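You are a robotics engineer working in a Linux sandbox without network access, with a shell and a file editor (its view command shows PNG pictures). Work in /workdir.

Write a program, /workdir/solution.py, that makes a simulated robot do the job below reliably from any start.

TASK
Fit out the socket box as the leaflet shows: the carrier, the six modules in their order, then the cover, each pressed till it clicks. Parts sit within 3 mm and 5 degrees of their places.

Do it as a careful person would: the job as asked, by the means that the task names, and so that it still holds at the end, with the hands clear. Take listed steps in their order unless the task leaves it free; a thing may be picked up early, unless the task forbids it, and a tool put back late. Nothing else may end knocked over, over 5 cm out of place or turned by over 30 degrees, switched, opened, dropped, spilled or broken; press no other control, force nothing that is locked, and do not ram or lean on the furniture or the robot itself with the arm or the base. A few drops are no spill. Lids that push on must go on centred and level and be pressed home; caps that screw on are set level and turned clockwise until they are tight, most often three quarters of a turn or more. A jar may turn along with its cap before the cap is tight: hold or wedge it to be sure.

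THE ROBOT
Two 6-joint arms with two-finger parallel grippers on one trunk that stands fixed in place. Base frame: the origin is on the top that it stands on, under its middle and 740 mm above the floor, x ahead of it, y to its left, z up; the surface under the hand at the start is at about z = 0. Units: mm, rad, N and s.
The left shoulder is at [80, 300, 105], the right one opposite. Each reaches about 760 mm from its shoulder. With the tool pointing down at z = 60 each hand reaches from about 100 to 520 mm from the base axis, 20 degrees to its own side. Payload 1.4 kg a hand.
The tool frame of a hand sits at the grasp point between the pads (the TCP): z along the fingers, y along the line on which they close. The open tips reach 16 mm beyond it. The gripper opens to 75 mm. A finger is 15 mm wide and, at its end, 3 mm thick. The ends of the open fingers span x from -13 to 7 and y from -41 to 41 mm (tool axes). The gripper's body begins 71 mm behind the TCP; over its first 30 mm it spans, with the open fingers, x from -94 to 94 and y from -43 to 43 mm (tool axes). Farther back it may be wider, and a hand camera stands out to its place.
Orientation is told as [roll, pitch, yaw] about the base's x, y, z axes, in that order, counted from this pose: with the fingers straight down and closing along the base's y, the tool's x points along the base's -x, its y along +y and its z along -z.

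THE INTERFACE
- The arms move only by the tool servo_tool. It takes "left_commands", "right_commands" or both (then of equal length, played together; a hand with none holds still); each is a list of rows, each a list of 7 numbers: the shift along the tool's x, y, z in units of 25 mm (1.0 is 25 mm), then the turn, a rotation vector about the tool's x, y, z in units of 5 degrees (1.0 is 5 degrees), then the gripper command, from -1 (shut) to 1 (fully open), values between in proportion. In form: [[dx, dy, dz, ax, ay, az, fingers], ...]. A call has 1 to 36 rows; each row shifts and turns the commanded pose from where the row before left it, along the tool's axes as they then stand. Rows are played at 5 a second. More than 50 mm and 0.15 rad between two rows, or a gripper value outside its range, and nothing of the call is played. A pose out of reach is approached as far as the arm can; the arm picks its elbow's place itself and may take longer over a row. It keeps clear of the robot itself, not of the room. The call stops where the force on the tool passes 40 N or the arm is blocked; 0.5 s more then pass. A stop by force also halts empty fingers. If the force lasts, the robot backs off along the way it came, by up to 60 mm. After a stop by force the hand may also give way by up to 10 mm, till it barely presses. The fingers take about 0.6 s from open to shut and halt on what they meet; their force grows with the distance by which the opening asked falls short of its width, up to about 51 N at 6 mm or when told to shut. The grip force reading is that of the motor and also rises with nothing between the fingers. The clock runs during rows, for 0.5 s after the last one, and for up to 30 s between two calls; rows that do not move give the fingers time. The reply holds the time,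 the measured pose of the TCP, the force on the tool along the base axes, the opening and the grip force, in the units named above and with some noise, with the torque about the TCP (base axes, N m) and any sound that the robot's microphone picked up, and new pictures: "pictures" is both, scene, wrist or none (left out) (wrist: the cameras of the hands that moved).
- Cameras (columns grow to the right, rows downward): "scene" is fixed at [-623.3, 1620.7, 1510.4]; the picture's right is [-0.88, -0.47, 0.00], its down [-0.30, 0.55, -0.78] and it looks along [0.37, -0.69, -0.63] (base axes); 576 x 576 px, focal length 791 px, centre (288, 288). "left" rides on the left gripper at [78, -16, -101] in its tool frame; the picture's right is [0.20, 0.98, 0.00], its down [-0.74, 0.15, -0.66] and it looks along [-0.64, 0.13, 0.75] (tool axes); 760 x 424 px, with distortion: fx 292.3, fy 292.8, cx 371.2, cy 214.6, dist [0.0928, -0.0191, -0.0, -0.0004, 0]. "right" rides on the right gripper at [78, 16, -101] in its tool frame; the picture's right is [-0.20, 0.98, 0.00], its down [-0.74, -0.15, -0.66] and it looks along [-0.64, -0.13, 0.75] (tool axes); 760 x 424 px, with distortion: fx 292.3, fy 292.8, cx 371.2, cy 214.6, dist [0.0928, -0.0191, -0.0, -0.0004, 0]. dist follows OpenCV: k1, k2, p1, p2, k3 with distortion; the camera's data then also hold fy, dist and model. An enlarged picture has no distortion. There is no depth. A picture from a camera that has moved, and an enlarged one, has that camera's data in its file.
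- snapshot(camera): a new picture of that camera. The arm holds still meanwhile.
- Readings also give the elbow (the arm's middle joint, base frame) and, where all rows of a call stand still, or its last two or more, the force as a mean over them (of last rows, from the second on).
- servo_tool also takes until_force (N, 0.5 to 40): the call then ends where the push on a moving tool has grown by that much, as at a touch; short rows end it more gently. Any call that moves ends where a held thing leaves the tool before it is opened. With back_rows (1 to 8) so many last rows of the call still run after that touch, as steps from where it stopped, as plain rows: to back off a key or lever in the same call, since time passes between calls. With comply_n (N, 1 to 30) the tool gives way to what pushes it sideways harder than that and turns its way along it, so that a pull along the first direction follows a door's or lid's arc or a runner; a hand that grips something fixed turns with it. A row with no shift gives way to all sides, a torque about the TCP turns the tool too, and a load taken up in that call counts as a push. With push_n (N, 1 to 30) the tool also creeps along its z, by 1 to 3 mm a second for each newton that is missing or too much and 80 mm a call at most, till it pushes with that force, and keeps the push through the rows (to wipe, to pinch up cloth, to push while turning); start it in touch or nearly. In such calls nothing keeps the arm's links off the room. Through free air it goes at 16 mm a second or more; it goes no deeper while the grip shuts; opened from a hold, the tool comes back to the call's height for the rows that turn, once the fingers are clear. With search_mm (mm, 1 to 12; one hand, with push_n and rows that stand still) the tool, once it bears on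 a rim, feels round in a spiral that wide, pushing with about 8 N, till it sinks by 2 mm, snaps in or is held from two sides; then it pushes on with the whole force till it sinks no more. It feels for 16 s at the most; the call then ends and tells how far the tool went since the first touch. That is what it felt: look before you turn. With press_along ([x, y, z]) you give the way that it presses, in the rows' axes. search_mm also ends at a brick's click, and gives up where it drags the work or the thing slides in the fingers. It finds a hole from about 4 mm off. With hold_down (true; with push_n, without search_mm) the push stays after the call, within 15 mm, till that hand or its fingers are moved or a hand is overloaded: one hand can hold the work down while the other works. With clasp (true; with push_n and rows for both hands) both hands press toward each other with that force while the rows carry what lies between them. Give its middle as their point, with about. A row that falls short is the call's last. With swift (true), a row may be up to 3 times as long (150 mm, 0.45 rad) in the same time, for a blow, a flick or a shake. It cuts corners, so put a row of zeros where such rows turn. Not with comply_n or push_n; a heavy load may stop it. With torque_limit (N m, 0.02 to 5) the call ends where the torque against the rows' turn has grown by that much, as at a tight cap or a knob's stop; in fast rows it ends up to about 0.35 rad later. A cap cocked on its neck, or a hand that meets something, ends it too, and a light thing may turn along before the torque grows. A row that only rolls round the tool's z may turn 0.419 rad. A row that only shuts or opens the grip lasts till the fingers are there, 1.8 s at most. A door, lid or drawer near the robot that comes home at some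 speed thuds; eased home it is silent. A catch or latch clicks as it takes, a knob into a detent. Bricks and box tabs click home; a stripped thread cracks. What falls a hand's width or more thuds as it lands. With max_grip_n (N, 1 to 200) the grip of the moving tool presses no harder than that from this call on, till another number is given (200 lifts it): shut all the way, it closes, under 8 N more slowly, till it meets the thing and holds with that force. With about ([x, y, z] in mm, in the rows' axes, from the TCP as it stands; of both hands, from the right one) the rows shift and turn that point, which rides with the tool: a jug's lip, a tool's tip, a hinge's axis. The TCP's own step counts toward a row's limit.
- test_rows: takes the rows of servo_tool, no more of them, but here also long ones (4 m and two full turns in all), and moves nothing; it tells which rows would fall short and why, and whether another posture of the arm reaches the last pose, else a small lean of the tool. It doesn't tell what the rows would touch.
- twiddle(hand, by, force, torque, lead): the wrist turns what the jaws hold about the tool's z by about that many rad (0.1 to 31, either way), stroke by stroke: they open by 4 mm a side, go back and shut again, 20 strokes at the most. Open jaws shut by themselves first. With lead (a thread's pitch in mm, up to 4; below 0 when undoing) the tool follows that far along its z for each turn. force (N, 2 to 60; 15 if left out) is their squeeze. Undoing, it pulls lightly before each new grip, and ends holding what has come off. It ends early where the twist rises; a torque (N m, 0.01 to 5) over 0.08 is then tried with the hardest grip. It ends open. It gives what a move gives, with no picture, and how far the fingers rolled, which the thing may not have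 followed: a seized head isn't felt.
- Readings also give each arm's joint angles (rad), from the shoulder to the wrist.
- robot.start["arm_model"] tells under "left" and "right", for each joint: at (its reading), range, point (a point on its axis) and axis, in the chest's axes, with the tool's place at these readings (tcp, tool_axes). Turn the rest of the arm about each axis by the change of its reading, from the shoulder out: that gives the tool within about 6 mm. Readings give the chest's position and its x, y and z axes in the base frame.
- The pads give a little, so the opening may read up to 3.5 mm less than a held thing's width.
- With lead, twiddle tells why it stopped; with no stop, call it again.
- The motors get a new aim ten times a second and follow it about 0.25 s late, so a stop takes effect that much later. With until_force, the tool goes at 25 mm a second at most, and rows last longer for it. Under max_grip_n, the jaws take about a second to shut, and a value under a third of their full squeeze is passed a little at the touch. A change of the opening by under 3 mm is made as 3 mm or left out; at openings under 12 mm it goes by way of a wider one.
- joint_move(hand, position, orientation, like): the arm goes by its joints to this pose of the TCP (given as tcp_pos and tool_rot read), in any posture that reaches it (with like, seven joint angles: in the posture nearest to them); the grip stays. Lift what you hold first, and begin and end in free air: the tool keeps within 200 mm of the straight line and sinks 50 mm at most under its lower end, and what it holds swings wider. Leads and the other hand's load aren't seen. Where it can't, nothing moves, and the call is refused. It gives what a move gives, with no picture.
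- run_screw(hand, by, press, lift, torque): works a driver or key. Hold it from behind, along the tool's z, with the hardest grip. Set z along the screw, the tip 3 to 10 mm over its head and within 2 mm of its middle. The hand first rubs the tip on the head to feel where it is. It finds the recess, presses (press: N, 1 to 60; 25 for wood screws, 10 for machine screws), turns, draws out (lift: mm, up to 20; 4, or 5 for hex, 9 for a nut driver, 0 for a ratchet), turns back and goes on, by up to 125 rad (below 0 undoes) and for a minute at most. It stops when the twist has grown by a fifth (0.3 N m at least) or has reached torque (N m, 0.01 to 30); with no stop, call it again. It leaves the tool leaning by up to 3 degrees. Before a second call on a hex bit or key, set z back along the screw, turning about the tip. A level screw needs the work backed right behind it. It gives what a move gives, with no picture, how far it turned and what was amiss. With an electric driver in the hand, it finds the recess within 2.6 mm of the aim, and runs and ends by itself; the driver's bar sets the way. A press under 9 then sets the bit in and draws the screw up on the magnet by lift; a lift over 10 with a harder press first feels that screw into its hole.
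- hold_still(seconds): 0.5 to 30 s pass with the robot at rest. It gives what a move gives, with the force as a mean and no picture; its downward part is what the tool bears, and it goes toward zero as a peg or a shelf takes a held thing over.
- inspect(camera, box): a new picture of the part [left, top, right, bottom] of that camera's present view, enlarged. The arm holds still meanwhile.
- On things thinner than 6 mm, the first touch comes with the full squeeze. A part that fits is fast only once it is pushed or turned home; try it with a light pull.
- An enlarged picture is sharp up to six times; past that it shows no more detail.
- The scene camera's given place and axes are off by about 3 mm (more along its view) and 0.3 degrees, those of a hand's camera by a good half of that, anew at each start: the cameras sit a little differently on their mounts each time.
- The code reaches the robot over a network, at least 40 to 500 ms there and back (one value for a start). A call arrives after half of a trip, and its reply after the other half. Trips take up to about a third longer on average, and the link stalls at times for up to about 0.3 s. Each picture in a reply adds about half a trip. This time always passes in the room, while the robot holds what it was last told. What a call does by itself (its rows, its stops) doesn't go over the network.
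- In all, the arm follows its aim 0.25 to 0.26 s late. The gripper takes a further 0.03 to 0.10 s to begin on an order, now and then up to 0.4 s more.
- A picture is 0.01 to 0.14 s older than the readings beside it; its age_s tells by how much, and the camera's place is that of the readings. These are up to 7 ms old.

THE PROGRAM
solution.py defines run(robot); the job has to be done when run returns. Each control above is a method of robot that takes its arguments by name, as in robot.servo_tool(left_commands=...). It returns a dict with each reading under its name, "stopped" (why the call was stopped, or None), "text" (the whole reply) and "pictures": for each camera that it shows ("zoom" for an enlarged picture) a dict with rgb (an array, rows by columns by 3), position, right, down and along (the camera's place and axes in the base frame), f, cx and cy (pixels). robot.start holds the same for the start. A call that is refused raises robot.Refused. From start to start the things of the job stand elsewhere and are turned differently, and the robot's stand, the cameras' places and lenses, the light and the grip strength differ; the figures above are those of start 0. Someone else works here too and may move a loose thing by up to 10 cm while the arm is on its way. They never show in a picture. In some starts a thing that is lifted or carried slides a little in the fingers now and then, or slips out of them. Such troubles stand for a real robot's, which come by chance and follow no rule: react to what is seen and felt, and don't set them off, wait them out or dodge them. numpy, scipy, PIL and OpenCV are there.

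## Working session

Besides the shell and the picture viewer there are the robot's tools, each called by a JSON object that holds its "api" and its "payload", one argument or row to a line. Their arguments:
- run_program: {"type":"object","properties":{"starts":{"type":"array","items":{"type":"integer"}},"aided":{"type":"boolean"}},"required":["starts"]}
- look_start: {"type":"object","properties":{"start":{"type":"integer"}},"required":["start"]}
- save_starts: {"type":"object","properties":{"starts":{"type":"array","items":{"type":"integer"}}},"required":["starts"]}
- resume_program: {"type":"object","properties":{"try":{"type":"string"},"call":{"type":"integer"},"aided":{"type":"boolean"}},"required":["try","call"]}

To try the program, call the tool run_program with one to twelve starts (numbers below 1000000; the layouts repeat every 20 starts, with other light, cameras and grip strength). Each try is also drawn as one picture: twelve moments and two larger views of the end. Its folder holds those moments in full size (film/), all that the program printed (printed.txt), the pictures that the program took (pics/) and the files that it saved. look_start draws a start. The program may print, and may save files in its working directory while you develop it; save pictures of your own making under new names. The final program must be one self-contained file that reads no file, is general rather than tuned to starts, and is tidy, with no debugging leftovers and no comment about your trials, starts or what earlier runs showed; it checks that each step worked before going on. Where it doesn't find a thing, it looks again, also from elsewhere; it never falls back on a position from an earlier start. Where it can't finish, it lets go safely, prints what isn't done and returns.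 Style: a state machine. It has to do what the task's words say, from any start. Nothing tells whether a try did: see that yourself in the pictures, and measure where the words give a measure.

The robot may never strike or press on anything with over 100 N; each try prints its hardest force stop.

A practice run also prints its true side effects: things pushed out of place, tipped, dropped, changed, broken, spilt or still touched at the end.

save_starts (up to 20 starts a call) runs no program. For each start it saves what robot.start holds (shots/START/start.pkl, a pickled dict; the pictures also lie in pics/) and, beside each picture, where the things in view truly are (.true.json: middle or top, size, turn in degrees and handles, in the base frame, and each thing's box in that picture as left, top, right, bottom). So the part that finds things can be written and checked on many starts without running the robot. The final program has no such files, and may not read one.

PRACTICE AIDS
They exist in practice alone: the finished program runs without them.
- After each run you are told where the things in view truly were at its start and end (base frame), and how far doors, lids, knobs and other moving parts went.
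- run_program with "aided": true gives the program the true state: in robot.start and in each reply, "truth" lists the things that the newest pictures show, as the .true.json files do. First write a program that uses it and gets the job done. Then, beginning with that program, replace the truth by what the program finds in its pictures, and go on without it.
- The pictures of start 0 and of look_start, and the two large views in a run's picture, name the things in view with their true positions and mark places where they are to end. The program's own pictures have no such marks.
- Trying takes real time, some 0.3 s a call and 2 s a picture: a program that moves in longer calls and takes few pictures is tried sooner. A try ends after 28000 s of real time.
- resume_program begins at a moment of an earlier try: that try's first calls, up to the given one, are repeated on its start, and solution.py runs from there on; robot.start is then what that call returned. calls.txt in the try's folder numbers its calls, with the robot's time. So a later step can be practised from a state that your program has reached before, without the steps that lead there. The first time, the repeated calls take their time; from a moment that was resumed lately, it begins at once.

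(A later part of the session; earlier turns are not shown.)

View /workdir/runs/002_start1/pics/000_scene.png

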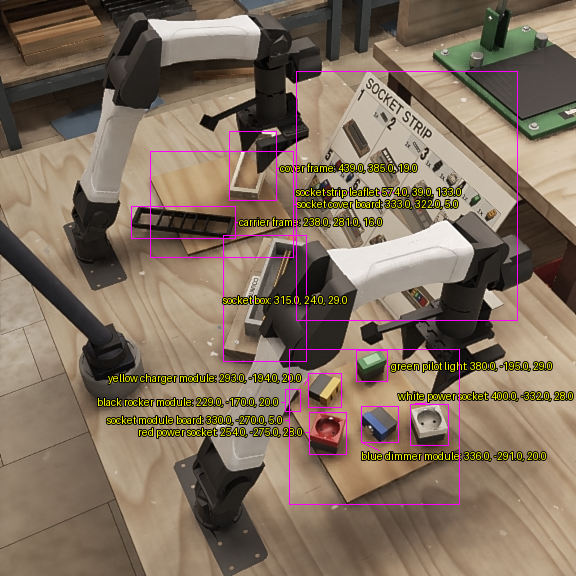

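```bash
cd /workdir; cat > tools_view.py <<'E'
import pickle, json, numpy as np, cv2
for s in range(20):
    t=json.load(open(f'shots/{s}/pics/000_scene.true.json'))
    d=pickle.load(open(f'shots/{s}/start.pkl','rb'))
    p=d['pictures']['scene']
    print('---',s,p['position'],p['f'],d['left_tcp_pos'],d['right_tcp_pos'])
    for th in t['things']:
        print('   %-24s'%th['name'],th['centre'],th['size'],th['yaw'],th['tilt'],th['foot_top_z'], {k:v for k,v in th.items() if k not in('name','centre','size','yaw','tilt','foot_top_z','box')})
for g in range(5):
    ims=[pickle.load(open(f'shots/{s}/start.pkl','rb'))['pictures']['scene']['rgb'] for s in range(4*g,4*g+4)]
    m=np.vstack([np.hstack(ims[:2]),np.hstack(ims[2:])])
    cv2.imwrite(f'/tmp/m{g}.png',m[:,:,::-1])
E
python3 tools_view.py
```

```text
--- 0 [-623.3 1620.7 1510.4] 791.3 [397.0, 293.8, 116.8] [398.3, -294.1, 124.4]
   socket box               [244.0, 71.0, 29.0] [280.0, 120.0, 58.0] -44.0 0 [0.0, 58.0] {}
   carrier frame            [175.0, 425.0, 16.0] [197.0, 52.0, 14.0] -20.0 0 [9.0, 23.0] {}
   white power socket       [302.0, -226.0, 28.0] [45.0, 45.0, 38.0] 18.0 0 [9.0, 47.0] {}
   black rocker module      [367.0, -287.0, 20.0] [22.0, 45.0, 40.0] -16.0 85 [7.0, 33.0] {}
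   yellow charger module    [267.0, -337.0, 20.0] [22.0, 45.0, 38.0] -159.0 85 [7.0, 33.0] {}
   green pilot light        [383.0, -189.0, 20.0] [22.0, 45.0, 40.0] 91.0 85 [7.0, 33.0] {}
   blue dimmer module       [173.0, -153.0, 17.0] [22.0, 45.0, 44.0] -180.0 76 [-2.0, 36.0] {}
   red power socket         [173.0, -259.0, 25.0] [45.0, 45.0, 38.0] -178.0 20 [-1.0, 50.0] {}
   cover frame              [324.0, 377.0, 19.0] [210.0, 60.0, 19.0] -94.0 0 [9.0, 28.0] {}
   socket module board      [286.0, -246.0, 5.0] [220.0, 200.0, 9.0] -90.0 0 [0.0, 9.0] {}
   socket cover board       [272.0, 381.0, 5.0] [250.0, 220.0, 9.0] -94.0 0 [0.0, 9.0] {}
   socket strip leaflet     [518.0, 85.0, 133.0] [420.0, 193.0, 265.0] -91.0 0 [0.0, 265.0] {}
--- 1 [ -96.4 -835.3 1072. ] 791.3 [396.9, 293.7, 117.4] [398.3, -295.1, 124.9]
   socket box               [315.0, 24.0, 29.0] [280.0, 120.0, 58.0] -130.0 0 [0.0, 58.0] {}
   carrier frame            [238.0, 281.0, 16.0] [197.0, 52.0, 14.0] 144.0 0 [9.0, 23.0] {}
   white power socket       [400.0, -332.0, 28.0] [45.0, 45.0, 38.0] 165.0 0 [9.0, 47.0] {}
   black rocker module      [229.0, -170.0, 20.0] [22.0, 45.0, 40.0] 163.0 106 [-1.0, 40.0] {}
   yellow charger module    [293.0, -194.0, 20.0] [22.0, 45.0, 38.0] 120.0 85 [7.0, 33.0] {}
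   green pilot light        [380.0, -195.0, 29.0] [22.0, 45.0, 40.0] -90.0 0 [9.0, 49.0] {}
   blue dimmer module       [336.0, -291.0, 20.0] [22.0, 45.0, 44.0] 12.0 85 [7.0, 33.0] {}
   red power socket         [254.0, -275.0, 28.0] [45.0, 45.0, 38.0] 135.0 0 [9.0, 47.0] {}
   cover frame              [439.0, 385.0, 19.0] [210.0, 60.0, 19.0] 54.0 0 [9.0, 28.0] {}
   socket cover board       [333.0, 322.0, 5.0] [250.0, 220.0, 9.0] -93.0 0 [0.0, 9.0] {}
   socket module board      [330.0, -270.0, 5.0] [220.0, 200.0, 9.0] -90.0 0 [0.0, 9.0] {}
   socket strip leaflet     [574.0, 39.0, 133.0] [420.0, 193.0, 265.0] -88.0 0 [0.0, 265.0] {}
--- 2 [-220.3  775.4 1238.2] 694.0 [394.8, 294.6, 119.4] [398.8, -294.8, 125.0]
   socket box               [279.0, 11.0, 29.0] [280.0, 120.0, 58.0] 176.0 0 [0.0, 58.0] {}
   carrier frame            [225.0, 257.0, 16.0] [197.0, 52.0, 14.0] 7.0 0 [9.0, 23.0] {}
   white power socket       [387.0, -310.0, 28.0] [45.0, 45.0, 38.0] 7.0 0 [9.0, 47.0] {}
   black rocker module      [222.0, -180.0, 18.0] [22.0, 45.0, 40.0] 165.0 93 [0.0, 36.0] {}
   yellow charger module    [243.0, -358.0, 20.0] [22.0, 45.0, 38.0] 164.0 85 [7.0, 33.0] {}
   green pilot light        [316.0, -182.0, 20.0] [22.0, 45.0, 40.0] -116.0 85 [7.0, 33.0] {}
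   blue dimmer module       [442.0, -196.0, 17.0] [22.0, 45.0, 44.0] 0.0 84 [-2.0, 37.0] {}
   red power socket         [259.0, -279.0, 28.0] [45.0, 45.0, 38.0] 61.0 0 [9.0, 47.0] {}
   cover frame              [406.0, 422.0, 19.0] [210.0, 60.0, 19.0] 54.0 0 [9.0, 28.0] {}
   socket module board      [330.0, -270.0, 5.0] [220.0, 200.0, 9.0] -90.0 0 [0.0, 9.0] {}
   socket cover board       [325.0, 340.0, 5.0] [250.0, 220.0, 9.0] -89.0 0 [0.0, 9.0] {}
   socket strip leaflet     [570.0, 20.0, 133.0] [420.0, 193.0, 265.0] -90.0 0 [0.0, 265.0] {}
--- 3 [-1029.6  1265.1  1448.2] 791.3 [397.6, 294.3, 116.8] [398.3, -294.7, 124.6]
   socket box               [278.0, -32.0, 29.0] [280.0, 120.0, 58.0] 2.0 0 [0.0, 58.0] {}
   carrier frame            [267.0, 339.0, 16.0] [197.0, 52.0, 14.0] 109.0 0 [9.0, 23.0] {}
   white power socket       [383.0, -428.0, 26.0] [45.0, 45.0, 38.0] 147.0 16 [-1.0, 53.0] {}
   black rocker module      [381.0, -213.0, 20.0] [22.0, 45.0, 40.0] 38.0 85 [7.0, 33.0] {}
   yellow charger module    [293.0, -399.0, 20.0] [22.0, 45.0, 38.0] -20.0 85 [7.0, 33.0] {}
   green pilot light        [431.0, -276.0, 17.0] [22.0, 45.0, 40.0] 2.0 74 [-3.0, 36.0] {}
   blue dimmer module       [432.0, -343.0, 17.0] [22.0, 45.0, 44.0] 2.0 71 [-3.0, 36.0] {}
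   red power socket         [332.0, -317.0, 28.0] [45.0, 45.0, 38.0] 106.0 0 [9.0, 47.0] {}
   cover frame              [437.0, 319.0, 19.0] [210.0, 60.0, 19.0] -140.0 0 [9.0, 28.0] {}
   socket cover board       [341.0, 296.0, 5.0] [250.0, 220.0, 9.0] -90.0 0 [0.0, 9.0] {}
   socket module board      [320.0, -309.0, 5.0] [220.0, 200.0, 9.0] -88.0 0 [0.0, 9.0] {}
   socket strip leaflet     [570.0, -30.0, 133.0] [420.0, 193.0, 265.0] -90.0 0 [0.0, 265.0] {}
--- 4 [-336.5 -780.  1079.5] 791.3 [397.7, 293.4, 117.3] [398.3, -293.8, 124.6]
   socket box               [315.0, 17.0, 29.0] [280.0, 120.0, 58.0] 60.0 0 [0.0, 58.0] {}
   carrier frame            [248.0, 306.0, 16.0] [197.0, 52.0, 14.0] -112.0 0 [9.0, 23.0] {}
   white power socket       [390.0, -208.0, 28.0] [45.0, 45.0, 38.0] -18.0 0 [9.0, 47.0] {}
   black rocker module      [219.0, -382.0, 16.0] [22.0, 45.0, 40.0] -180.0 94 [0.0, 33.0] {}
   yellow charger module    [280.0, -340.0, 28.0] [22.0, 45.0, 38.0] -90.0 0 [9.0, 47.0] {}
   green pilot light        [347.0, -289.0, 20.0] [22.0, 45.0, 40.0] -87.0 85 [7.0, 33.0] {}
   red power socket         [254.0, -286.0, 28.0] [45.0, 45.0, 38.0] -18.0 0 [9.0, 47.0] {}
   cover frame              [424.0, 391.0, 19.0] [210.0, 60.0, 19.0] 75.0 0 [9.0, 28.0] {}
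   socket cover board       [332.0, 327.0, 5.0] [250.0, 220.0, 9.0] -95.0 0 [0.0, 9.0] {}
   socket module board      [330.0, -270.0, 5.0] [220.0, 200.0, 9.0] -90.0 0 [0.0, 9.0] {}
   socket strip leaflet     [576.0, 11.0, 133.0] [420.0, 193.0, 265.0] -90.0 0 [0.0, 265.0] {}
--- 5 [-273.4 -623.8 1167.4] 791.3 [397.4, 293.8, 117.5] [398.0, -294.4, 124.5]
   socket box               [267.0, 134.0, 29.0] [280.0, 120.0, 58.0] -176.0 0 [0.0, 58.0] {}
   carrier frame            [253.0, 432.0, 16.0] [197.0, 52.0, 14.0] 52.0 0 [9.0, 23.0] {}
   white power socket       [343.0, -325.0, 28.0] [45.0, 45.0, 38.0] 104.0 0 [9.0, 47.0] {}
   black rocker module      [284.0, -147.0, 20.0] [22.0, 45.0, 40.0] -129.0 85 [7.0, 33.0] {}
   yellow charger module    [428.0, -279.0, 16.0] [22.0, 45.0, 38.0] 16.0 61 [-3.0, 35.0] {}
   green pilot light        [228.0, -116.0, 20.0] [22.0, 45.0, 40.0] 164.0 85 [7.0, 33.0] {}
   blue dimmer module       [351.0, -99.0, 17.0] [22.0, 45.0, 44.0] 92.0 81 [-2.0, 37.0] {}
   red power socket         [262.0, -289.0, 28.0] [45.0, 45.0, 38.0] 146.0 0 [9.0, 47.0] {}
   cover frame              [438.0, 412.0, 19.0] [210.0, 60.0, 19.0] -53.0 0 [9.0, 28.0] {}
   socket cover board       [329.0, 386.0, 5.0] [250.0, 220.0, 9.0] -92.0 0 [0.0, 9.0] {}
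   socket module board      [314.0, -221.0, 5.0] [220.0, 200.0, 9.0] -88.0 0 [0.0, 9.0] {}
   socket strip leaflet     [564.0, -20.0, 133.0] [420.0, 193.0, 265.0] -90.0 0 [0.0, 265.0] {}
--- 6 [-292.1 -392.1  743. ] 680.0 [397.7, 293.9, 117.5] [397.5, -293.9, 124.7]
   socket box               [286.0, 192.0, 29.0] [280.0, 120.0, 58.0] -10.0 0 [0.0, 58.0] {}
   carrier frame            [239.0, 449.0, 16.0] [197.0, 52.0, 14.0] 3.0 0 [9.0, 23.0] {}
   white power socket       [380.0, -140.0, 28.0] [45.0, 45.0, 38.0] -90.0 0 [9.0, 47.0] {}
   black rocker module      [423.0, -66.0, 20.0] [22.0, 45.0, 40.0] 99.0 85 [7.0, 33.0] {}
   yellow charger module    [294.0, -187.0, 18.0] [22.0, 45.0, 38.0] -105.0 94 [0.0, 36.0] {}
   green pilot light        [359.0, -11.0, 20.0] [22.0, 45.0, 40.0] -70.0 85 [7.0, 33.0] {}
   blue dimmer module       [368.0, 51.0, 15.0] [22.0, 45.0, 44.0] 90.0 107 [-2.0, 33.0] {}
   red power socket         [311.0, -75.0, 28.0] [45.0, 45.0, 38.0] -69.0 0 [9.0, 47.0] {}
   cover frame              [250.0, 609.0, 19.0] [210.0, 60.0, 19.0] 112.0 0 [9.0, 28.0] {}
   socket strip leaflet     [574.0, 159.0, 133.0] [420.0, 193.0, 265.0] -87.0 0 [0.0, 265.0] {}
   socket module board      [330.0, -70.0, 5.0] [220.0, 200.0, 9.0] -90.0 0 [0.0, 9.0] {}
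   socket cover board       [325.0, 543.0, 5.0] [250.0, 220.0, 9.0] -85.0 0 [0.0, 9.0] {}
--- 7 [-296.3  675.  1139.7] 674.8 [397.0, 294.7, 117.4] [158.3, -538.5, 124.9]
   socket box               [297.0, -65.0, 29.0] [280.0, 120.0, 58.0] -16.0 0 [0.0, 58.0] {}
   carrier frame            [267.0, 238.0, 16.0] [197.0, 52.0, 14.0] -88.0 0 [9.0, 23.0] {}
   white power socket       [435.0, -401.0, 25.0] [45.0, 45.0, 38.0] 10.0 16 [-1.0, 50.0] {}
   black rocker module      [261.0, -260.0, 19.0] [22.0, 45.0, 40.0] 76.0 102 [0.0, 39.0] {}
   yellow charger module    [229.0, -453.0, 20.0] [22.0, 45.0, 38.0] -58.0 85 [7.0, 33.0] {}
   green pilot light        [396.0, -481.0, 20.0] [22.0, 45.0, 40.0] -67.0 85 [7.0, 33.0] {}
   blue dimmer module       [304.0, -472.0, 20.0] [22.0, 45.0, 44.0] -88.0 85 [7.0, 33.0] {}
   red power socket         [353.0, -381.0, 28.0] [45.0, 45.0, 38.0] 119.0 0 [9.0, 47.0] {}
   cover frame              [436.0, 257.0, 18.0] [210.0, 60.0, 19.0] 148.0 5 [0.0, 36.0] {}
   socket cover board       [319.0, 240.0, 5.0] [250.0, 220.0, 9.0] -88.0 0 [0.0, 9.0] {}
   socket module board      [322.0, -378.0, 5.0] [220.0, 200.0, 9.0] -94.0 0 [0.0, 9.0] {}
   socket strip leaflet     [569.0, -76.0, 133.0] [420.0, 193.0, 265.0] -92.0 0 [0.0, 265.0] {}
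--- 8 [ -148.6 -1368.3  1176.6] 791.3 [396.7, 293.7, 108.3] [398.1, -294.3, 124.8]
   socket box               [296.0, -37.0, 29.0] [280.0, 120.0, 58.0] -132.0 0 [0.0, 58.0] {}
   carrier frame            [246.0, 291.0, 16.0] [197.0, 52.0, 14.0] 75.0 0 [9.0, 23.0] {}
   white power socket       [201.0, -428.0, 24.0] [45.0, 45.0, 38.0] 175.0 16 [-1.0, 48.0] {}
   black rocker module      [327.0, -380.0, 20.0] [22.0, 45.0, 40.0] 11.0 85 [7.0, 33.0] {}
   yellow charger module    [395.0, -267.0, 20.0] [22.0, 45.0, 38.0] -125.0 85 [7.0, 33.0] {}
   green pilot light        [258.0, -255.0, 20.0] [22.0, 45.0, 40.0] -50.0 85 [7.0, 33.0] {}
   blue dimmer module       [404.0, -375.0, 20.0] [22.0, 45.0, 44.0] 88.0 85 [7.0, 33.0] {}
   red power socket         [264.0, -353.0, 28.0] [45.0, 45.0, 38.0] -167.0 0 [9.0, 47.0] {}
   cover frame              [381.0, 298.0, 19.0] [210.0, 60.0, 19.0] -92.0 0 [9.0, 28.0] {}
   socket cover board       [329.0, 300.0, 5.0] [250.0, 220.0, 9.0] -92.0 0 [0.0, 9.0] {}
   socket module board      [322.0, -323.0, 5.0] [220.0, 200.0, 9.0] -91.0 0 [0.0, 9.0] {}
   socket strip leaflet     [574.0, -99.0, 133.0] [420.0, 193.0, 265.0] -85.0 0 [0.0, 265.0] {}
--- 9 [-249.8 -452.6  868.5] 762.8 [395.2, 294.2, 119.0] [397.7, -294.6, 124.4]
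   socket box               [293.0, 83.0, 29.0] [280.0, 120.0, 58.0] -93.0 0 [0.0, 58.0] {}
   carrier frame            [161.0, 301.0, 13.0] [197.0, 52.0, 14.0] -91.0 10 [-1.0, 28.0] {}
   white power socket       [365.0, -318.0, 28.0] [45.0, 45.0, 38.0] 166.0 0 [9.0, 47.0] {}
   black rocker module      [271.0, -116.0, 20.0] [22.0, 45.0, 40.0] 102.0 85 [7.0, 33.0] {}
   yellow charger module    [380.0, -192.0, 20.0] [22.0, 45.0, 38.0] 37.0 85 [7.0, 33.0] {}
   green pilot light        [269.0, -213.0, 20.0] [22.0, 45.0, 40.0] 85.0 85 [7.0, 33.0] {}
   blue dimmer module       [180.0, -108.0, 17.0] [22.0, 45.0, 44.0] 177.0 82 [-2.0, 37.0] {}
   red power socket         [190.0, -186.0, 28.0] [45.0, 45.0, 38.0] 178.0 0 [9.0, 47.0] {}
   cover frame              [394.0, 423.0, 18.0] [210.0, 60.0, 19.0] -23.0 4 [0.0, 36.0] {}
   socket module board      [286.0, -212.0, 5.0] [220.0, 200.0, 9.0] -93.0 0 [0.0, 9.0] {}
   socket cover board       [275.0, 377.0, 5.0] [250.0, 220.0, 9.0] -92.0 0 [0.0, 9.0] {}
   socket strip leaflet     [525.0, 77.0, 133.0] [420.0, 193.0, 265.0] -92.0 0 [0.0, 265.0] {}
--- 10 [-370.6 1030.9 1481.4] 791.3 [397.7, 293.6, 117.7] [398.2, -294.7, 124.9]
   socket box               [304.0, -31.0, 29.0] [280.0, 120.0, 58.0] -8.0 0 [0.0, 58.0] {}
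   carrier frame            [228.0, 200.0, 16.0] [197.0, 52.0, 14.0] -177.0 0 [9.0, 23.0] {}
   white power socket       [226.0, -247.0, 28.0] [45.0, 45.0, 38.0] -75.0 0 [9.0, 47.0] {}
   black rocker module      [312.0, -377.0, 20.0] [22.0, 45.0, 40.0] -143.0 85 [7.0, 33.0] {}
   yellow charger module    [268.0, -436.0, 20.0] [22.0, 45.0, 38.0] -13.0 85 [7.0, 33.0] {}
   green pilot light        [436.0, -337.0, 17.0] [22.0, 45.0, 40.0] 2.0 61 [-3.0, 36.0] {}
   blue dimmer module       [346.0, -287.0, 20.0] [22.0, 45.0, 44.0] 78.0 85 [7.0, 33.0] {}
   red power socket         [213.0, -333.0, 25.0] [45.0, 45.0, 38.0] -78.0 18 [-1.0, 50.0] {}
   cover frame              [344.0, 401.0, 19.0] [210.0, 60.0, 19.0] -98.0 0 [9.0, 28.0] {}
   socket cover board       [321.0, 309.0, 5.0] [250.0, 220.0, 9.0] -83.0 0 [0.0, 9.0] {}
   socket module board      [326.0, -321.0, 5.0] [220.0, 200.0, 9.0] -85.0 0 [0.0, 9.0] {}
   socket strip leaflet     [564.0, -80.0, 133.0] [420.0, 193.0, 265.0] -90.0 0 [0.0, 265.0] {}
--- 11 [-951.4 1999.4  930.1] 791.3 [397.8, 294.3, 117.9] [397.9, -295.1, 124.7]
   socket box               [283.0, 165.0, 29.0] [280.0, 120.0, 58.0] -172.0 0 [0.0, 58.0] {}
   carrier frame            [279.0, 538.0, 16.0] [197.0, 52.0, 14.0] -85.0 0 [9.0, 23.0] {}
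   white power socket       [329.0, -166.0, 28.0] [45.0, 45.0, 38.0] -4.0 0 [9.0, 47.0] {}
   yellow charger module    [229.0, -154.0, 20.0] [22.0, 45.0, 38.0] -55.0 85 [7.0, 33.0] {}
   blue dimmer module       [397.0, -130.0, 20.0] [22.0, 45.0, 44.0] -10.0 85 [7.0, 33.0] {}
   red power socket         [417.0, -15.0, 28.0] [45.0, 45.0, 38.0] -33.0 0 [9.0, 47.0] {}
   cover frame              [398.0, 602.0, 17.0] [210.0, 60.0, 19.0] -81.0 7 [0.0, 33.0] {}
   socket strip leaflet     [576.0, 210.0, 133.0] [420.0, 193.0, 265.0] -87.0 0 [0.0, 265.0] {}
   socket cover board       [318.0, 502.0, 5.0] [250.0, 220.0, 9.0] -80.0 0 [0.0, 9.0] {}
   socket module board      [323.0, -70.0, 5.0] [220.0, 200.0, 9.0] -95.0 0 [0.0, 9.0] {}
--- 12 [  -8.1  259.3 1188.9] 500.5 [397.6, 294.0, 117.1] [397.8, -294.2, 124.6]
   socket box               [294.0, 161.0, 29.0] [280.0, 120.0, 58.0] -175.0 0 [0.0, 58.0] {}
   carrier frame            [219.0, 474.0, 14.0] [197.0, 52.0, 14.0] 97.0 11 [-1.0, 28.0] {}
   white power socket       [449.0, -149.0, 25.0] [45.0, 45.0, 38.0] -177.0 22 [-1.0, 51.0] {}
   black rocker module      [328.0, 32.0, 20.0] [22.0, 45.0, 40.0] -120.0 85 [7.0, 33.0] {}
   yellow charger module    [267.0, -188.0, 18.0] [22.0, 45.0, 38.0] -82.0 68 [-3.0, 38.0] {}
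   green pilot light        [426.0, -26.0, 20.0] [22.0, 45.0, 40.0] -129.0 85 [7.0, 33.0] {}
   blue dimmer module       [259.0, -122.0, 20.0] [22.0, 45.0, 44.0] -118.0 85 [7.0, 33.0] {}
   red power socket         [288.0, -68.0, 28.0] [45.0, 45.0, 38.0] -92.0 0 [9.0, 47.0] {}
   cover frame              [391.0, 621.0, 19.0] [210.0, 60.0, 19.0] -43.0 0 [9.0, 28.0] {}
   socket strip leaflet     [571.0, 262.0, 133.0] [420.0, 193.0, 265.0] -88.0 0 [0.0, 265.0] {}
   socket module board      [338.0, -73.0, 5.0] [220.0, 200.0, 9.0] -92.0 0 [0.0, 9.0] {}
   socket cover board       [321.0, 543.0, 5.0] [250.0, 220.0, 9.0] -86.0 0 [0.0, 9.0] {}
--- 13 [-303.1  767.6  537. ] 559.5 [397.5, 294.2, 117.0] [397.8, -294.0, 124.6]
   socket box               [257.0, 17.0, 29.0] [280.0, 120.0, 58.0] -143.0 0 [0.0, 58.0] {}
   carrier frame            [286.0, 380.0, 16.0] [197.0, 52.0, 14.0] -103.0 0 [9.0, 23.0] {}
   white power socket       [406.0, -174.0, 28.0] [45.0, 45.0, 38.0] 47.0 0 [9.0, 47.0] {}
   black rocker module      [248.0, -217.0, 20.0] [22.0, 45.0, 40.0] -145.0 85 [7.0, 33.0] {}
   yellow charger module    [376.0, -333.0, 20.0] [22.0, 45.0, 38.0] 142.0 85 [7.0, 33.0] {}
   green pilot light        [383.0, -250.0, 20.0] [22.0, 45.0, 40.0] 39.0 85 [7.0, 33.0] {}
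   blue dimmer module       [452.0, -250.0, 16.0] [22.0, 45.0, 44.0] 2.0 84 [-2.0, 35.0] {}
   red power socket         [279.0, -290.0, 28.0] [45.0, 45.0, 38.0] 73.0 0 [9.0, 47.0] {}
   cover frame              [416.0, 378.0, 19.0] [210.0, 60.0, 19.0] -77.0 0 [9.0, 28.0] {}
   socket module board      [336.0, -270.0, 5.0] [220.0, 200.0, 9.0] -88.0 0 [0.0, 9.0] {}
   socket cover board       [315.0, 319.0, 5.0] [250.0, 220.0, 9.0] -93.0 0 [0.0, 9.0] {}
   socket strip leaflet     [578.0, 11.0, 133.0] [420.0, 193.0, 265.0] -88.0 0 [0.0, 265.0] {}
--- 14 [-285.3  767.7  655.2] 539.7 [397.5, 293.7, 116.9] [398.7, -294.6, 124.5]
   socket box               [211.0, 62.0, 29.0] [280.0, 120.0, 58.0] -34.0 0 [0.0, 58.0] {}
   carrier frame            [209.0, 408.0, 16.0] [197.0, 52.0, 14.0] -88.0 0 [9.0, 23.0] {}
   white power socket       [300.0, -309.0, 28.0] [45.0, 45.0, 38.0] -106.0 0 [9.0, 47.0] {}
   black rocker module      [274.0, -142.0, 20.0] [22.0, 45.0, 40.0] 13.0 85 [7.0, 33.0] {}
   yellow charger module    [216.0, -342.0, 18.0] [22.0, 45.0, 38.0] -88.0 108 [0.0, 36.0] {}
   green pilot light        [381.0, -182.0, 20.0] [22.0, 45.0, 40.0] -23.0 84 [7.0, 33.0] {}
   blue dimmer module       [383.0, -257.0, 20.0] [22.0, 45.0, 44.0] -69.0 85 [7.0, 33.0] {}
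   red power socket         [211.0, -218.0, 28.0] [45.0, 45.0, 38.0] -129.0 0 [9.0, 47.0] {}
   cover frame              [366.0, 434.0, 19.0] [210.0, 60.0, 19.0] -20.0 0 [9.0, 28.0] {}
   socket module board      [284.0, -226.0, 5.0] [220.0, 200.0, 9.0] -88.0 0 [0.0, 9.0] {}
   socket cover board       [264.0, 381.0, 5.0] [250.0, 220.0, 9.0] -85.0 0 [0.0, 9.0] {}
   socket strip leaflet     [527.0, 72.0, 133.0] [420.0, 193.0, 265.0] -88.0 0 [0.0, 265.0] {}
--- 15 [ -43.7   62.5 1099.5] 593.2 [397.4, 293.9, 117.1] [398.1, -294.7, 124.7]
   socket box               [227.0, 11.0, 29.0] [280.0, 120.0, 58.0] 176.0 0 [0.0, 58.0] {}
   carrier frame            [183.0, 283.0, 16.0] [197.0, 52.0, 14.0] 86.0 0 [9.0, 23.0] {}
   white power socket       [318.0, -376.0, 28.0] [45.0, 45.0, 38.0] 34.0 0 [9.0, 47.0] {}
   black rocker module      [238.0, -180.0, 20.0] [22.0, 45.0, 40.0] -89.0 85 [7.0, 33.0] {}
   yellow charger module    [263.0, -272.0, 20.0] [22.0, 45.0, 38.0] -45.0 85 [7.0, 33.0] {}
   green pilot light        [322.0, -163.0, 18.0] [22.0, 45.0, 40.0] 103.0 87 [-1.0, 37.0] {}
   blue dimmer module       [384.0, -268.0, 18.0] [22.0, 45.0, 44.0] -14.0 90 [0.0, 37.0] {}
   red power socket         [197.0, -298.0, 28.0] [45.0, 45.0, 38.0] -171.0 0 [9.0, 47.0] {}
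   cover frame              [389.0, 345.0, 18.0] [210.0, 60.0, 19.0] 171.0 4 [0.0, 36.0] {}
   socket cover board       [273.0, 293.0, 5.0] [250.0, 220.0, 9.0] -88.0 0 [0.0, 9.0] {}
   socket module board      [278.0, -280.0, 5.0] [220.0, 200.0, 9.0] -91.0 0 [0.0, 9.0] {}
   socket strip leaflet     [527.0, -1.0, 133.0] [420.0, 193.0, 265.0] -91.0 0 [0.0, 265.0] {}
--- 16 [-366.2  773.3 1496.2] 791.3 [397.0, 293.7, 117.8] [398.1, -293.9, 125.1]
   socket box               [308.0, -22.0, 29.0] [280.0, 120.0, 58.0] -7.0 0 [0.0, 58.0] {}
   carrier frame            [247.0, 263.0, 16.0] [197.0, 52.0, 14.0] 94.0 0 [9.0, 23.0] {}
   white power socket       [442.0, -327.0, 25.0] [45.0, 45.0, 38.0] -60.0 15 [-1.0, 52.0] {}
   black rocker module      [427.0, -395.0, 20.0] [22.0, 45.0, 40.0] 126.0 85 [7.0, 33.0] {}
   yellow charger module    [345.0, -305.0, 20.0] [22.0, 45.0, 38.0] 38.0 85 [7.0, 33.0] {}
   green pilot light        [408.0, -230.0, 20.0] [22.0, 45.0, 40.0] 25.0 85 [7.0, 33.0] {}
   blue dimmer module       [321.0, -195.0, 16.0] [22.0, 45.0, 44.0] 90.0 101 [-1.0, 32.0] {}
   red power socket         [251.0, -315.0, 28.0] [45.0, 45.0, 38.0] 22.0 0 [9.0, 47.0] {}
   cover frame              [361.0, 255.0, 19.0] [210.0, 60.0, 19.0] 113.0 0 [9.0, 28.0] {}
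   socket module board      [330.0, -320.0, 5.0] [220.0, 200.0, 9.0] -90.0 0 [0.0, 9.0] {}
   socket cover board       [314.0, 212.0, 5.0] [250.0, 220.0, 9.0] -85.0 0 [0.0, 9.0] {}
   socket strip leaflet     [572.0, 33.0, 133.0] [420.0, 193.0, 265.0] -89.0 0 [0.0, 265.0] {}
--- 17 [-346.7  956.1 1401.6] 791.3 [397.8, 293.8, 117.4] [398.2, -293.9, 124.9]
   socket box               [262.0, -22.0, 29.0] [280.0, 120.0, 58.0] -95.0 0 [0.0, 58.0] {}
   carrier frame            [326.0, 217.0, 16.0] [197.0, 52.0, 14.0] 169.0 0 [9.0, 23.0] {}
   white power socket       [400.0, -391.0, 28.0] [45.0, 45.0, 38.0] -139.0 0 [9.0, 47.0] {}
   black rocker module      [226.0, -246.0, 19.0] [22.0, 45.0, 40.0] -169.0 78 [-3.0, 41.0] {}
   yellow charger module    [311.0, -394.0, 20.0] [22.0, 45.0, 38.0] -111.0 85 [7.0, 33.0] {}
   green pilot light        [353.0, -218.0, 20.0] [22.0, 45.0, 40.0] 9.0 85 [7.0, 33.0] {}
   blue dimmer module       [425.0, -255.0, 20.0] [22.0, 45.0, 44.0] 97.0 85 [7.0, 33.0] {}
   red power socket         [212.0, -314.0, 24.0] [45.0, 45.0, 38.0] 172.0 18 [-1.0, 49.0] {}
   cover frame              [423.0, 299.0, 19.0] [210.0, 60.0, 19.0] 178.0 0 [9.0, 28.0] {}
   socket cover board       [327.0, 309.0, 5.0] [250.0, 220.0, 9.0] -95.0 0 [0.0, 9.0] {}
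   socket module board      [330.0, -320.0, 5.0] [220.0, 200.0, 9.0] -90.0 0 [0.0, 9.0] {}
   socket strip leaflet     [570.0, -47.0, 133.0] [420.0, 193.0, 265.0] -90.0 0 [0.0, 265.0] {}
--- 18 [-465.1 1577.4 1558.2] 791.3 [397.7, 293.8, 117.3] [397.4, -295.3, 125.0]
   socket box               [248.0, 35.0, 29.0] [280.0, 120.0, 58.0] 179.0 0 [0.0, 58.0] {}
   carrier frame            [212.0, 253.0, 16.0] [197.0, 52.0, 14.0] 56.0 0 [9.0, 23.0] {}
   white power socket       [393.0, -270.0, 25.0] [45.0, 45.0, 38.0] -93.0 21 [-1.0, 50.0] {}
   black rocker module      [166.0, -291.0, 17.0] [22.0, 45.0, 40.0] -180.0 80 [-2.0, 36.0] {}
   yellow charger module    [249.0, -274.0, 20.0] [22.0, 45.0, 38.0] 88.0 85 [7.0, 33.0] {}
   green pilot light        [299.0, -180.0, 20.0] [22.0, 45.0, 40.0] 173.0 85 [7.0, 33.0] {}
   blue dimmer module       [228.0, -161.0, 20.0] [22.0, 45.0, 44.0] 93.0 85 [7.0, 33.0] {}
   red power socket         [340.0, -100.0, 26.0] [45.0, 45.0, 38.0] 138.0 16 [-1.0, 53.0] {}
   cover frame              [333.0, 333.0, 19.0] [210.0, 60.0, 19.0] -84.0 0 [9.0, 28.0] {}
   socket cover board       [282.0, 327.0, 5.0] [250.0, 220.0, 9.0] -84.0 0 [0.0, 9.0] {}
   socket module board      [280.0, -220.0, 5.0] [220.0, 200.0, 9.0] -90.0 0 [0.0, 9.0] {}
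   socket strip leaflet     [527.0, 103.0, 133.0] [420.0, 193.0, 265.0] -91.0 0 [0.0, 265.0] {}
--- 19 [  20.1  225.7 1100.2] 514.9 [397.7, 293.8, 119.2] [397.8, -295.8, 125.8]
   socket box               [289.0, 26.0, 29.0] [280.0, 120.0, 58.0] 152.0 0 [0.0, 58.0] {}
   carrier frame            [221.0, 397.0, 15.0] [197.0, 52.0, 14.0] -83.0 10 [-1.0, 30.0] {}
   white power socket       [433.0, -320.0, 28.0] [45.0, 45.0, 38.0] 109.0 0 [9.0, 47.0] {}
   black rocker module      [228.0, -335.0, 17.0] [22.0, 45.0, 40.0] -159.0 87 [-1.0, 36.0] {}
   yellow charger module    [298.0, -327.0, 20.0] [22.0, 45.0, 38.0] -4.0 85 [7.0, 33.0] {}
   green pilot light        [283.0, -199.0, 20.0] [22.0, 45.0, 40.0] -63.0 85 [7.0, 33.0] {}
   blue dimmer module       [207.0, -183.0, 16.0] [22.0, 45.0, 44.0] -174.0 99 [-1.0, 33.0] {}
   red power socket         [363.0, -215.0, 28.0] [45.0, 45.0, 38.0] -47.0 0 [9.0, 47.0] {}
   cover frame              [438.0, 384.0, 19.0] [210.0, 60.0, 19.0] -165.0 0 [9.0, 28.0] {}
   socket cover board       [329.0, 322.0, 5.0] [250.0, 220.0, 9.0] -92.0 0 [0.0, 9.0] {}
   socket module board      [331.0, -266.0, 5.0] [220.0, 200.0, 9.0] -84.0 0 [0.0, 9.0] {}
   socket strip leaflet     [577.0, 86.0, 133.0] [420.0, 193.0, 265.0] -93.0 0 [0.0, 265.0] {}
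```

View /tmp/m1.png

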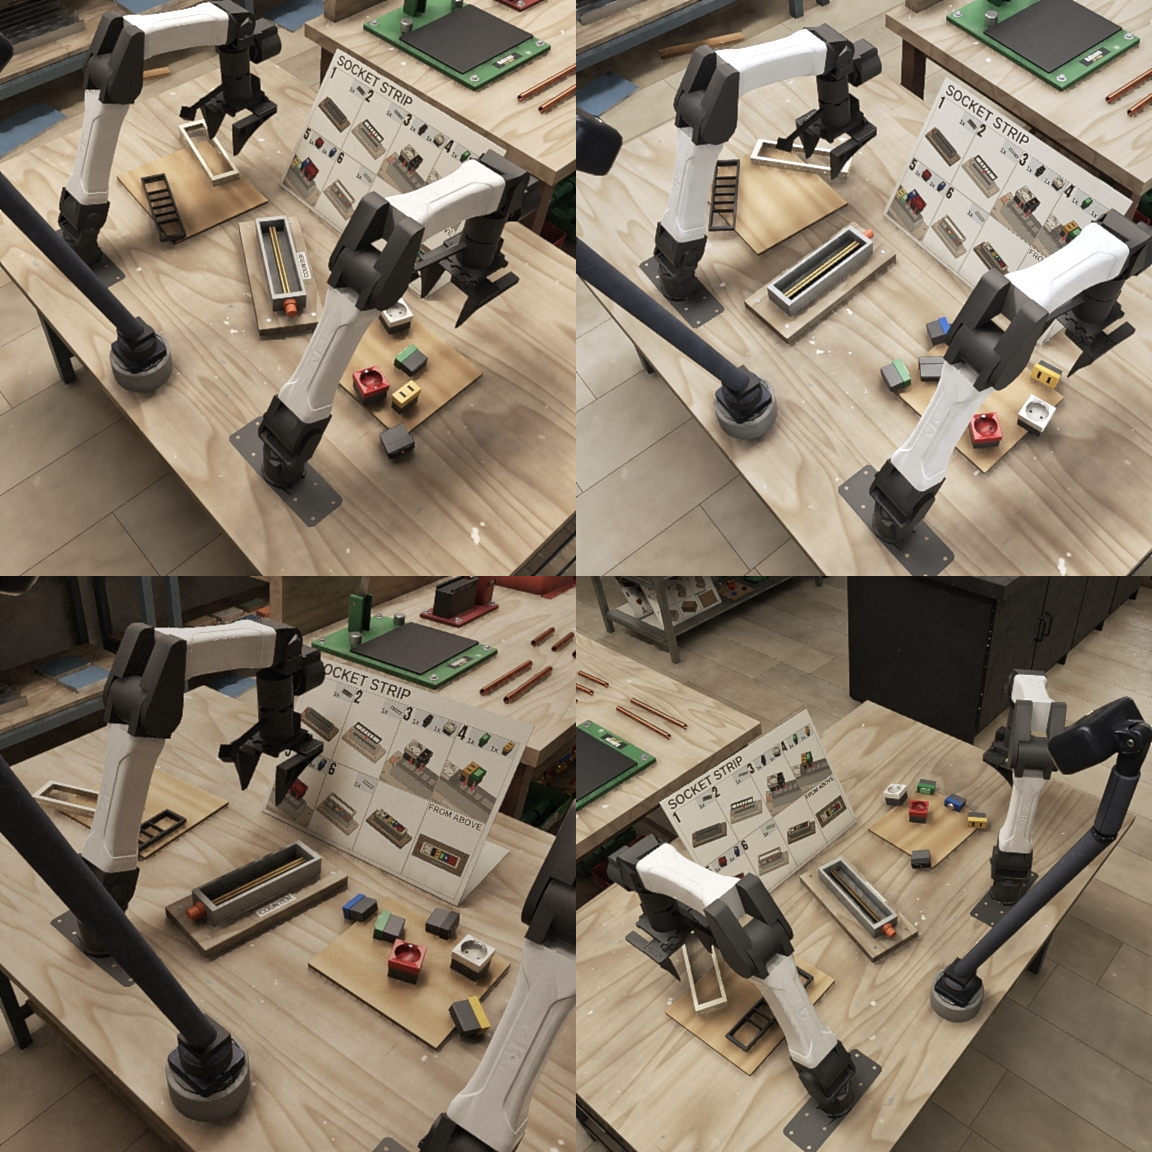

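View /tmp/m3.png

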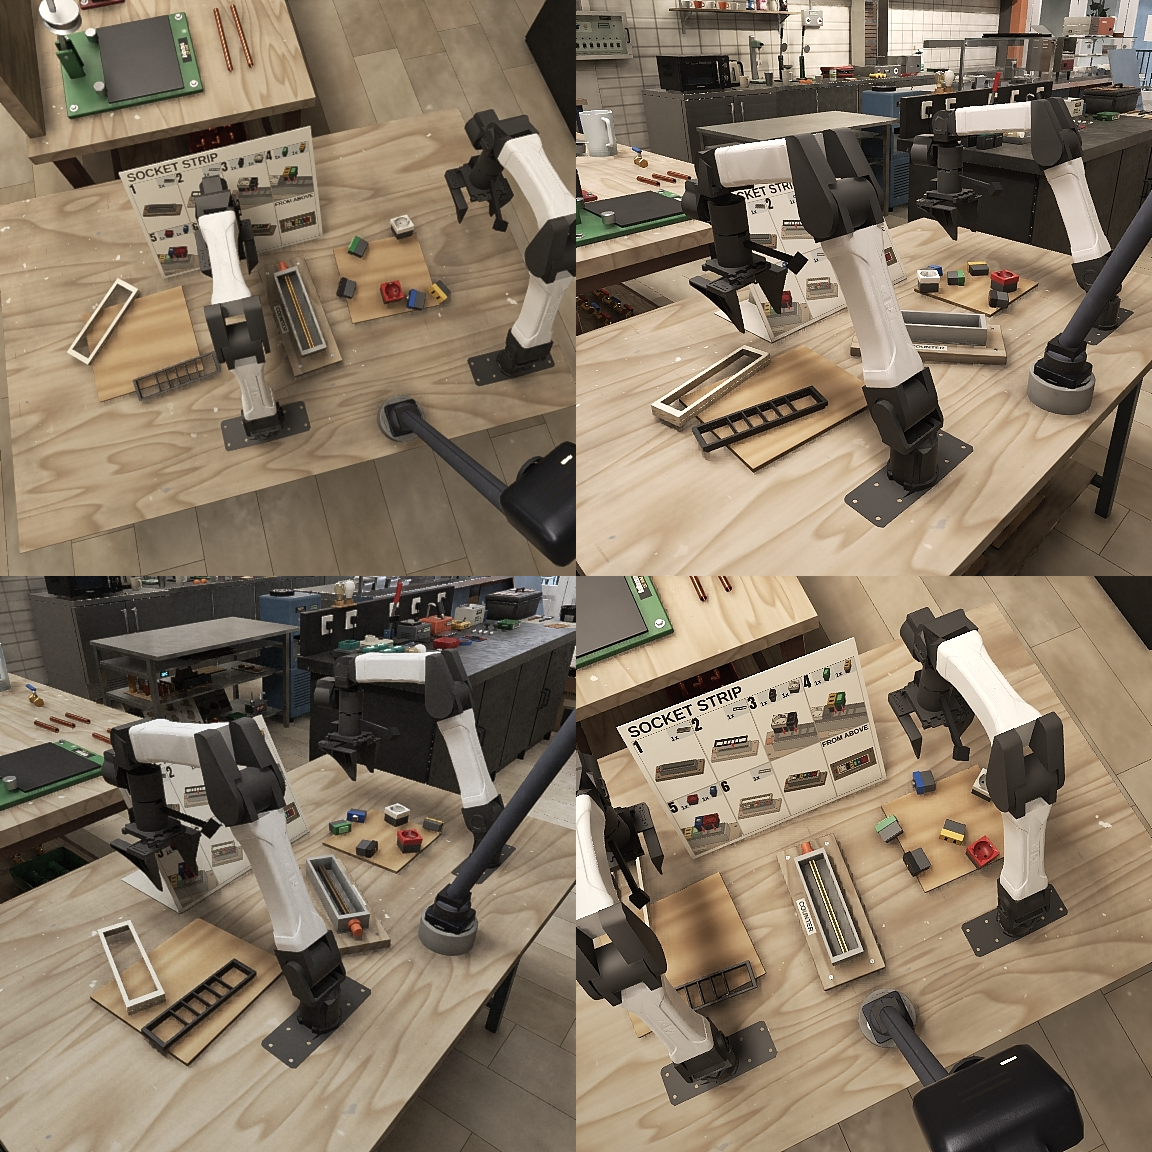

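```bash
cd /workdir; cat > solution.py <<'E'
import numpy as np
def run(robot):
    T={t['name']:t for t in robot.start['truth']['things']} if isinstance(robot.start['truth'],dict) else {t['name']:t for t in robot.start['truth']}
    print(robot.start['truth'])
    l,t,r,b=T['socket strip leaflet']['box']
    w=(r-l)/2;h=(b-t)/2
    robot.inspect(camera='scene',box=[l,t,r,b])
    for i in range(2):
        for j in range(2):
            r_=robot.inspect(camera='scene',box=[int(l+i*w*0.9),int(t+j*h*0.9),int(l+i*w*0.9+1.1*w),int(t+j*h*.9+1.1*h)])
    for n in ['socket box','socket module board','carrier frame']:
        r_=robot.inspect(camera='scene',box=T[n]['box'])
    print({k:(v if k!='rgb' else v.shape) for k,v in r_['pictures']['zoom'].items()})
    print(r_['text'])
E
```

```text
(no output)
```

{"api": "run_program", "payload": {
  "starts": [15],
  "aided": true
}}

```text
start 15: the program crashed; ended at 0 s after 0 calls; force stops 0; side effects: none; picture: runs/003_start15/film.png
truly, at the start (base frame, mm): socket box middle [227.0, 11.0, 29.0], turned 176.0 degrees; carrier frame middle [183.0, 283.0, 16.0], turned 86.0 degrees; white power socket middle [318.0, -376.0, 28.0], turned 34.0 degrees; black rocker module middle [238.0, -180.0, 20.0], turned -89.0 degrees; yellow charger module middle [263.0, -272.0, 20.0], turned -45.0 degrees; green pilot light middle [322.0, -163.0, 18.0], turned 103.0 degrees; blue dimmer module middle [384.0, -268.0, 18.0], turned -14.0 degrees; red power socket middle [197.0, -298.0, 28.0], turned -171.0 degrees; cover frame middle [389.0, 345.0, 18.0], turned 171.0 degrees; socket cover board middle [273.0, 293.0, 5.0], turned -88.0 degrees; socket module board middle [278.0, -280.0, 5.0], turned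 -91.0 degrees; socket strip leaflet middle [527.0, -1.0, 133.0], turned -91.0 degrees
truly, at the end (base frame, mm): socket box middle [227.0, 11.0, 29.0], turned 176.0 degrees; carrier frame middle [183.0, 283.0, 16.0], turned 86.0 degrees; white power socket middle [318.0, -376.0, 28.0], turned 34.0 degrees; black rocker module middle [238.0, -180.0, 20.0], turned -89.0 degrees; yellow charger module middle [263.0, -272.0, 20.0], turned -45.0 degrees; green pilot light middle [322.0, -163.0, 18.0], turned 103.0 degrees; blue dimmer module middle [384.0, -268.0, 18.0], turned -14.0 degrees; red power socket middle [197.0, -298.0, 28.0], turned -171.0 degrees; cover frame middle [389.0, 345.0, 18.0], turned 171.0 degrees; socket cover board middle [273.0, 293.0, 5.0], turned -88.0 degrees; socket module board middle [278.0, -280.0, 5.0], turned -91.0 degrees; socket strip leaflet middle [527.0, -1.0, 133.0], turned -91.0 degrees
[{'name': 'socket box', 'centre': [227.0, 11.0, 29.0], 'size': [280.0, 120.0, 58.0], 'yaw': 176.0, 'tilt': 0, 'foot_top_z': [0.0, 58.0]}, {'name': 'carrier frame', 'centre': [183.0, 283.0, 16.0], 'size': [197.0, 52.0, 14.0], 'yaw': 86.0, 'tilt': 0, 'foot_top_z': [9.0, 23.0]}, {'name': 'white power socket', 'centre': [318.0, -376.0, 28.0], 'size': [45.0, 45.0, 38.0], 'yaw': 34.0, 'tilt': 0, 'foot_top_z': [9.0, 47.0]}, {'name': 'black rocker module', 'centre': [238.0, -180.0, 20.0], 'size': [22.0, 45.0, 40.0], 'yaw': -89.0, 'tilt': 85, 'foot_top_z': [7.0, 33.0]}, {'name': 'yellow charger module', 'centre': [263.0, -272.0, 20.0], 'size': [22.0, 45.0, 38.0], 'yaw': -45.0, 'tilt': 85, 'foot_top_z': [7.0, 33.0]}, {'name': 'green pilot light', 'centre': [322.0, -163.0, 18.0], 'size': [22.0, 45.0, 40.0], 'yaw': 103.0, 'tilt': 87, 'foot_top_z': [-1.0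, 37.0]}, {'name': 'blue dimmer module', 'centre': [384.0, -268.0, 18.0], 'size': [22.0, 45.0, 44.0], 'yaw': -14.0, 'tilt': 90, 'foot_top_z': [0.0, 37.0]}, {'name': 'red power socket', 'centre': [197.0, -298.0, 28.0], 'size': [45.0, 45.0, 38.0], 'yaw': -171.0, 'tilt': 0, 'foot_top_z': [9.0, 47.0]}, {'name': 'cover frame', 'centre': [389.0, 345.0, 18.0], 'size': [210.0, 60.0, 19.0], 'yaw': 171.0, 'tilt': 4, 'foot_top_z': [0.0, 36.0]}, {'name': 'socket cover board', 'centre': [273.0, 293.0, 5.0], 'size': [250.0, 220.0, 9.0], 'yaw': -88.0, 'tilt': 0, 'foot_top_z': [0.0, 9.0]}, {'name': 'socket module board', 'centre': [278.0, -280.0, 5.0], 'size': [220.0, 200.0, 9.0], 'yaw': -91.0, 'tilt': 0, 'foot_top_z': [0.0, 9.0]}, {'name': 'socket strip leaflet', 'centre': [527.0, -1.0, 133.0], 'size': [420.0, 193.0, 265.0], 'yaw': -91.0, 'tilt': 0, 'foot_top_z': [0.0, 265.0]}]
Traceback (most recent call last):
  File "solution.py", line 5, in run
    l,t,r,b=T['socket strip leaflet']['box']
            ~~~~~~~~~~~~~~~~~~~~~~~~~^^^^^^^
KeyError: 'box'
```

```bash
cd /workdir; cat > solution.py <<'E'
import numpy as np
def run(robot):
    for box in [[35,55,320,290],[40,110,180,230],[150,70,300,210],[55,190,190,290],[180,150,315,260],[200,240,320,420],[295,180,430,310],[90,370,190,450]]:
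        r_=robot.inspect(camera='scene',box=box)
    print({k:(v if k!='rgb' else v.shape) for k,v in r_['pictures']['zoom'].items()})
    print(r_['text'])
E
```

```text
(no output)
```

{"api": "run_program", "payload": {
  "starts": [15],
  "aided": true
}}

```text
start 15: the program ran to its end; ended at 2 s after 8 calls; force stops 0; side effects: none; picture: runs/004_start15/film.png
truly, at the start (base frame, mm): socket box middle [227.0, 11.0, 29.0], turned 176.0 degrees; carrier frame middle [183.0, 283.0, 16.0], turned 86.0 degrees; white power socket middle [318.0, -376.0, 28.0], turned 34.0 degrees; black rocker module middle [238.0, -180.0, 20.0], turned -89.0 degrees; yellow charger module middle [263.0, -272.0, 20.0], turned -45.0 degrees; green pilot light middle [322.0, -163.0, 18.0], turned 103.0 degrees; blue dimmer module middle [384.0, -268.0, 18.0], turned -14.0 degrees; red power socket middle [197.0, -298.0, 28.0], turned -171.0 degrees; cover frame middle [389.0, 345.0, 18.0], turned 171.0 degrees; socket cover board middle [273.0, 293.0, 5.0], turned -88.0 degrees; socket module board middle [278.0, -280.0, 5.0], turned -91.0 degrees; socket strip leaflet middle [527.0, -1.0, 133.0], turned -91.0 degrees
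truly, at the end (base frame, mm): socket box middle [227.0, 11.0, 29.0], turned 176.0 degrees; carrier frame middle [183.0, 283.0, 16.0], turned 86.0 degrees; white power socket middle [318.0, -376.0, 28.0], turned 34.0 degrees; black rocker module middle [238.0, -180.0, 20.0], turned -89.0 degrees; yellow charger module middle [263.0, -272.0, 20.0], turned -45.0 degrees; green pilot light middle [322.0, -163.0, 18.0], turned 103.0 degrees; blue dimmer module middle [384.0, -268.0, 18.0], turned -14.0 degrees; red power socket middle [197.0, -298.0, 28.0], turned -171.0 degrees; cover frame middle [389.0, 345.0, 18.0], turned 171.0 degrees; socket cover board middle [273.0, 293.0, 5.0], turned -88.0 degrees; socket module board middle [278.0, -280.0, 5.0], turned -91.0 degrees; socket strip leaflet middle [527.0, -1.0, 133.0], turned -91.0 degrees
{'position': array([ -43.7,   62.5, 1099.5]), 'right': array([-0.4287, -0.9035,  0.    ]), 'down': array([-0.8595,  0.4078, -0.308 ]), 'along': array([ 0.2783, -0.132 , -0.9514]), 'f': 3417.0, 'cx': 1140.5, 'cy': -414.7, 'age_s': 0.048, 'rgb': (576, 576, 3)}
5.76 times; it has an f, cx and cy of its own
```

```bash
cd /workdir; ls -R runs/004_start15; cat runs/004_start15/calls.txt; cat > mont.py <<'E'
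import sys,cv2,numpy as np
# mont.py out cols scale files...
out=sys.argv[1];cols=int(sys.argv[2]);sc=float(sys.argv[3]);fs=sys.argv[4:]
ims=[cv2.imread(f) for f in fs]
ims=[cv2.resize(i,None,fx=sc,fy=sc,interpolation=cv2.INTER_AREA if sc<1 else cv2.INTER_CUBIC) for i in ims]
H=max(i.shape[0] for i in ims);W=max(i.shape[1] for i in ims)
rows=(len(ims)+cols-1)//cols
m=np.zeros((rows*H,cols*W,3),np.uint8)
for k,i in enumerate(ims):
    cv2.putText(i,fs[k].split('/')[-1][:-4],(3,12),0,0.4,(0,255,255),1)
    m[(k//cols)*H:(k//cols)*H+i.shape[0],(k%cols)*W:(k%cols)*W+i.shape[1]]=i
cv2.imwrite(out,m)
E
f=$(ls runs/004_start15/pics/*zoom*.png); set -- $f; python3 mont.py /tmp/a.png 2 1 $2 $3 $4 $5;  python3 mont.py /tmp/b.png 2 1 $1 $6 $7 $8
```

```text
runs/004_start15:
calls.txt
film
film.png
pics
printed.txt
solution.py

runs/004_start15/film:
00_0s.png
01_0s.png
02_0s.png
03_0s.png
04_0s.png
05_0s.png
06_2s.png
07_2s.png
08_2s.png
09_2s.png
10_2s.png
11_2s.png

runs/004_start15/pics:
000_left.json
000_left.png
000_right.json
000_right.png
000_scene.json
000_scene.png
001_zoom.json
001_zoom.png
002_zoom.json
002_zoom.png
003_zoom.json
003_zoom.png
004_zoom.json
004_zoom.png
005_zoom.json
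005_zoom.png
006_zoom.json
006_zoom.png
007_zoom.json
007_zoom.png
008_zoom.json
008_zoom.png
1 0.1 s inspect
2 0.4 s inspect
3 0.7 s inspect
4 0.9 s inspect
5 1.2 s inspect
6 1.5 s inspect
7 1.7 s inspect
8 2.0 s inspect
```

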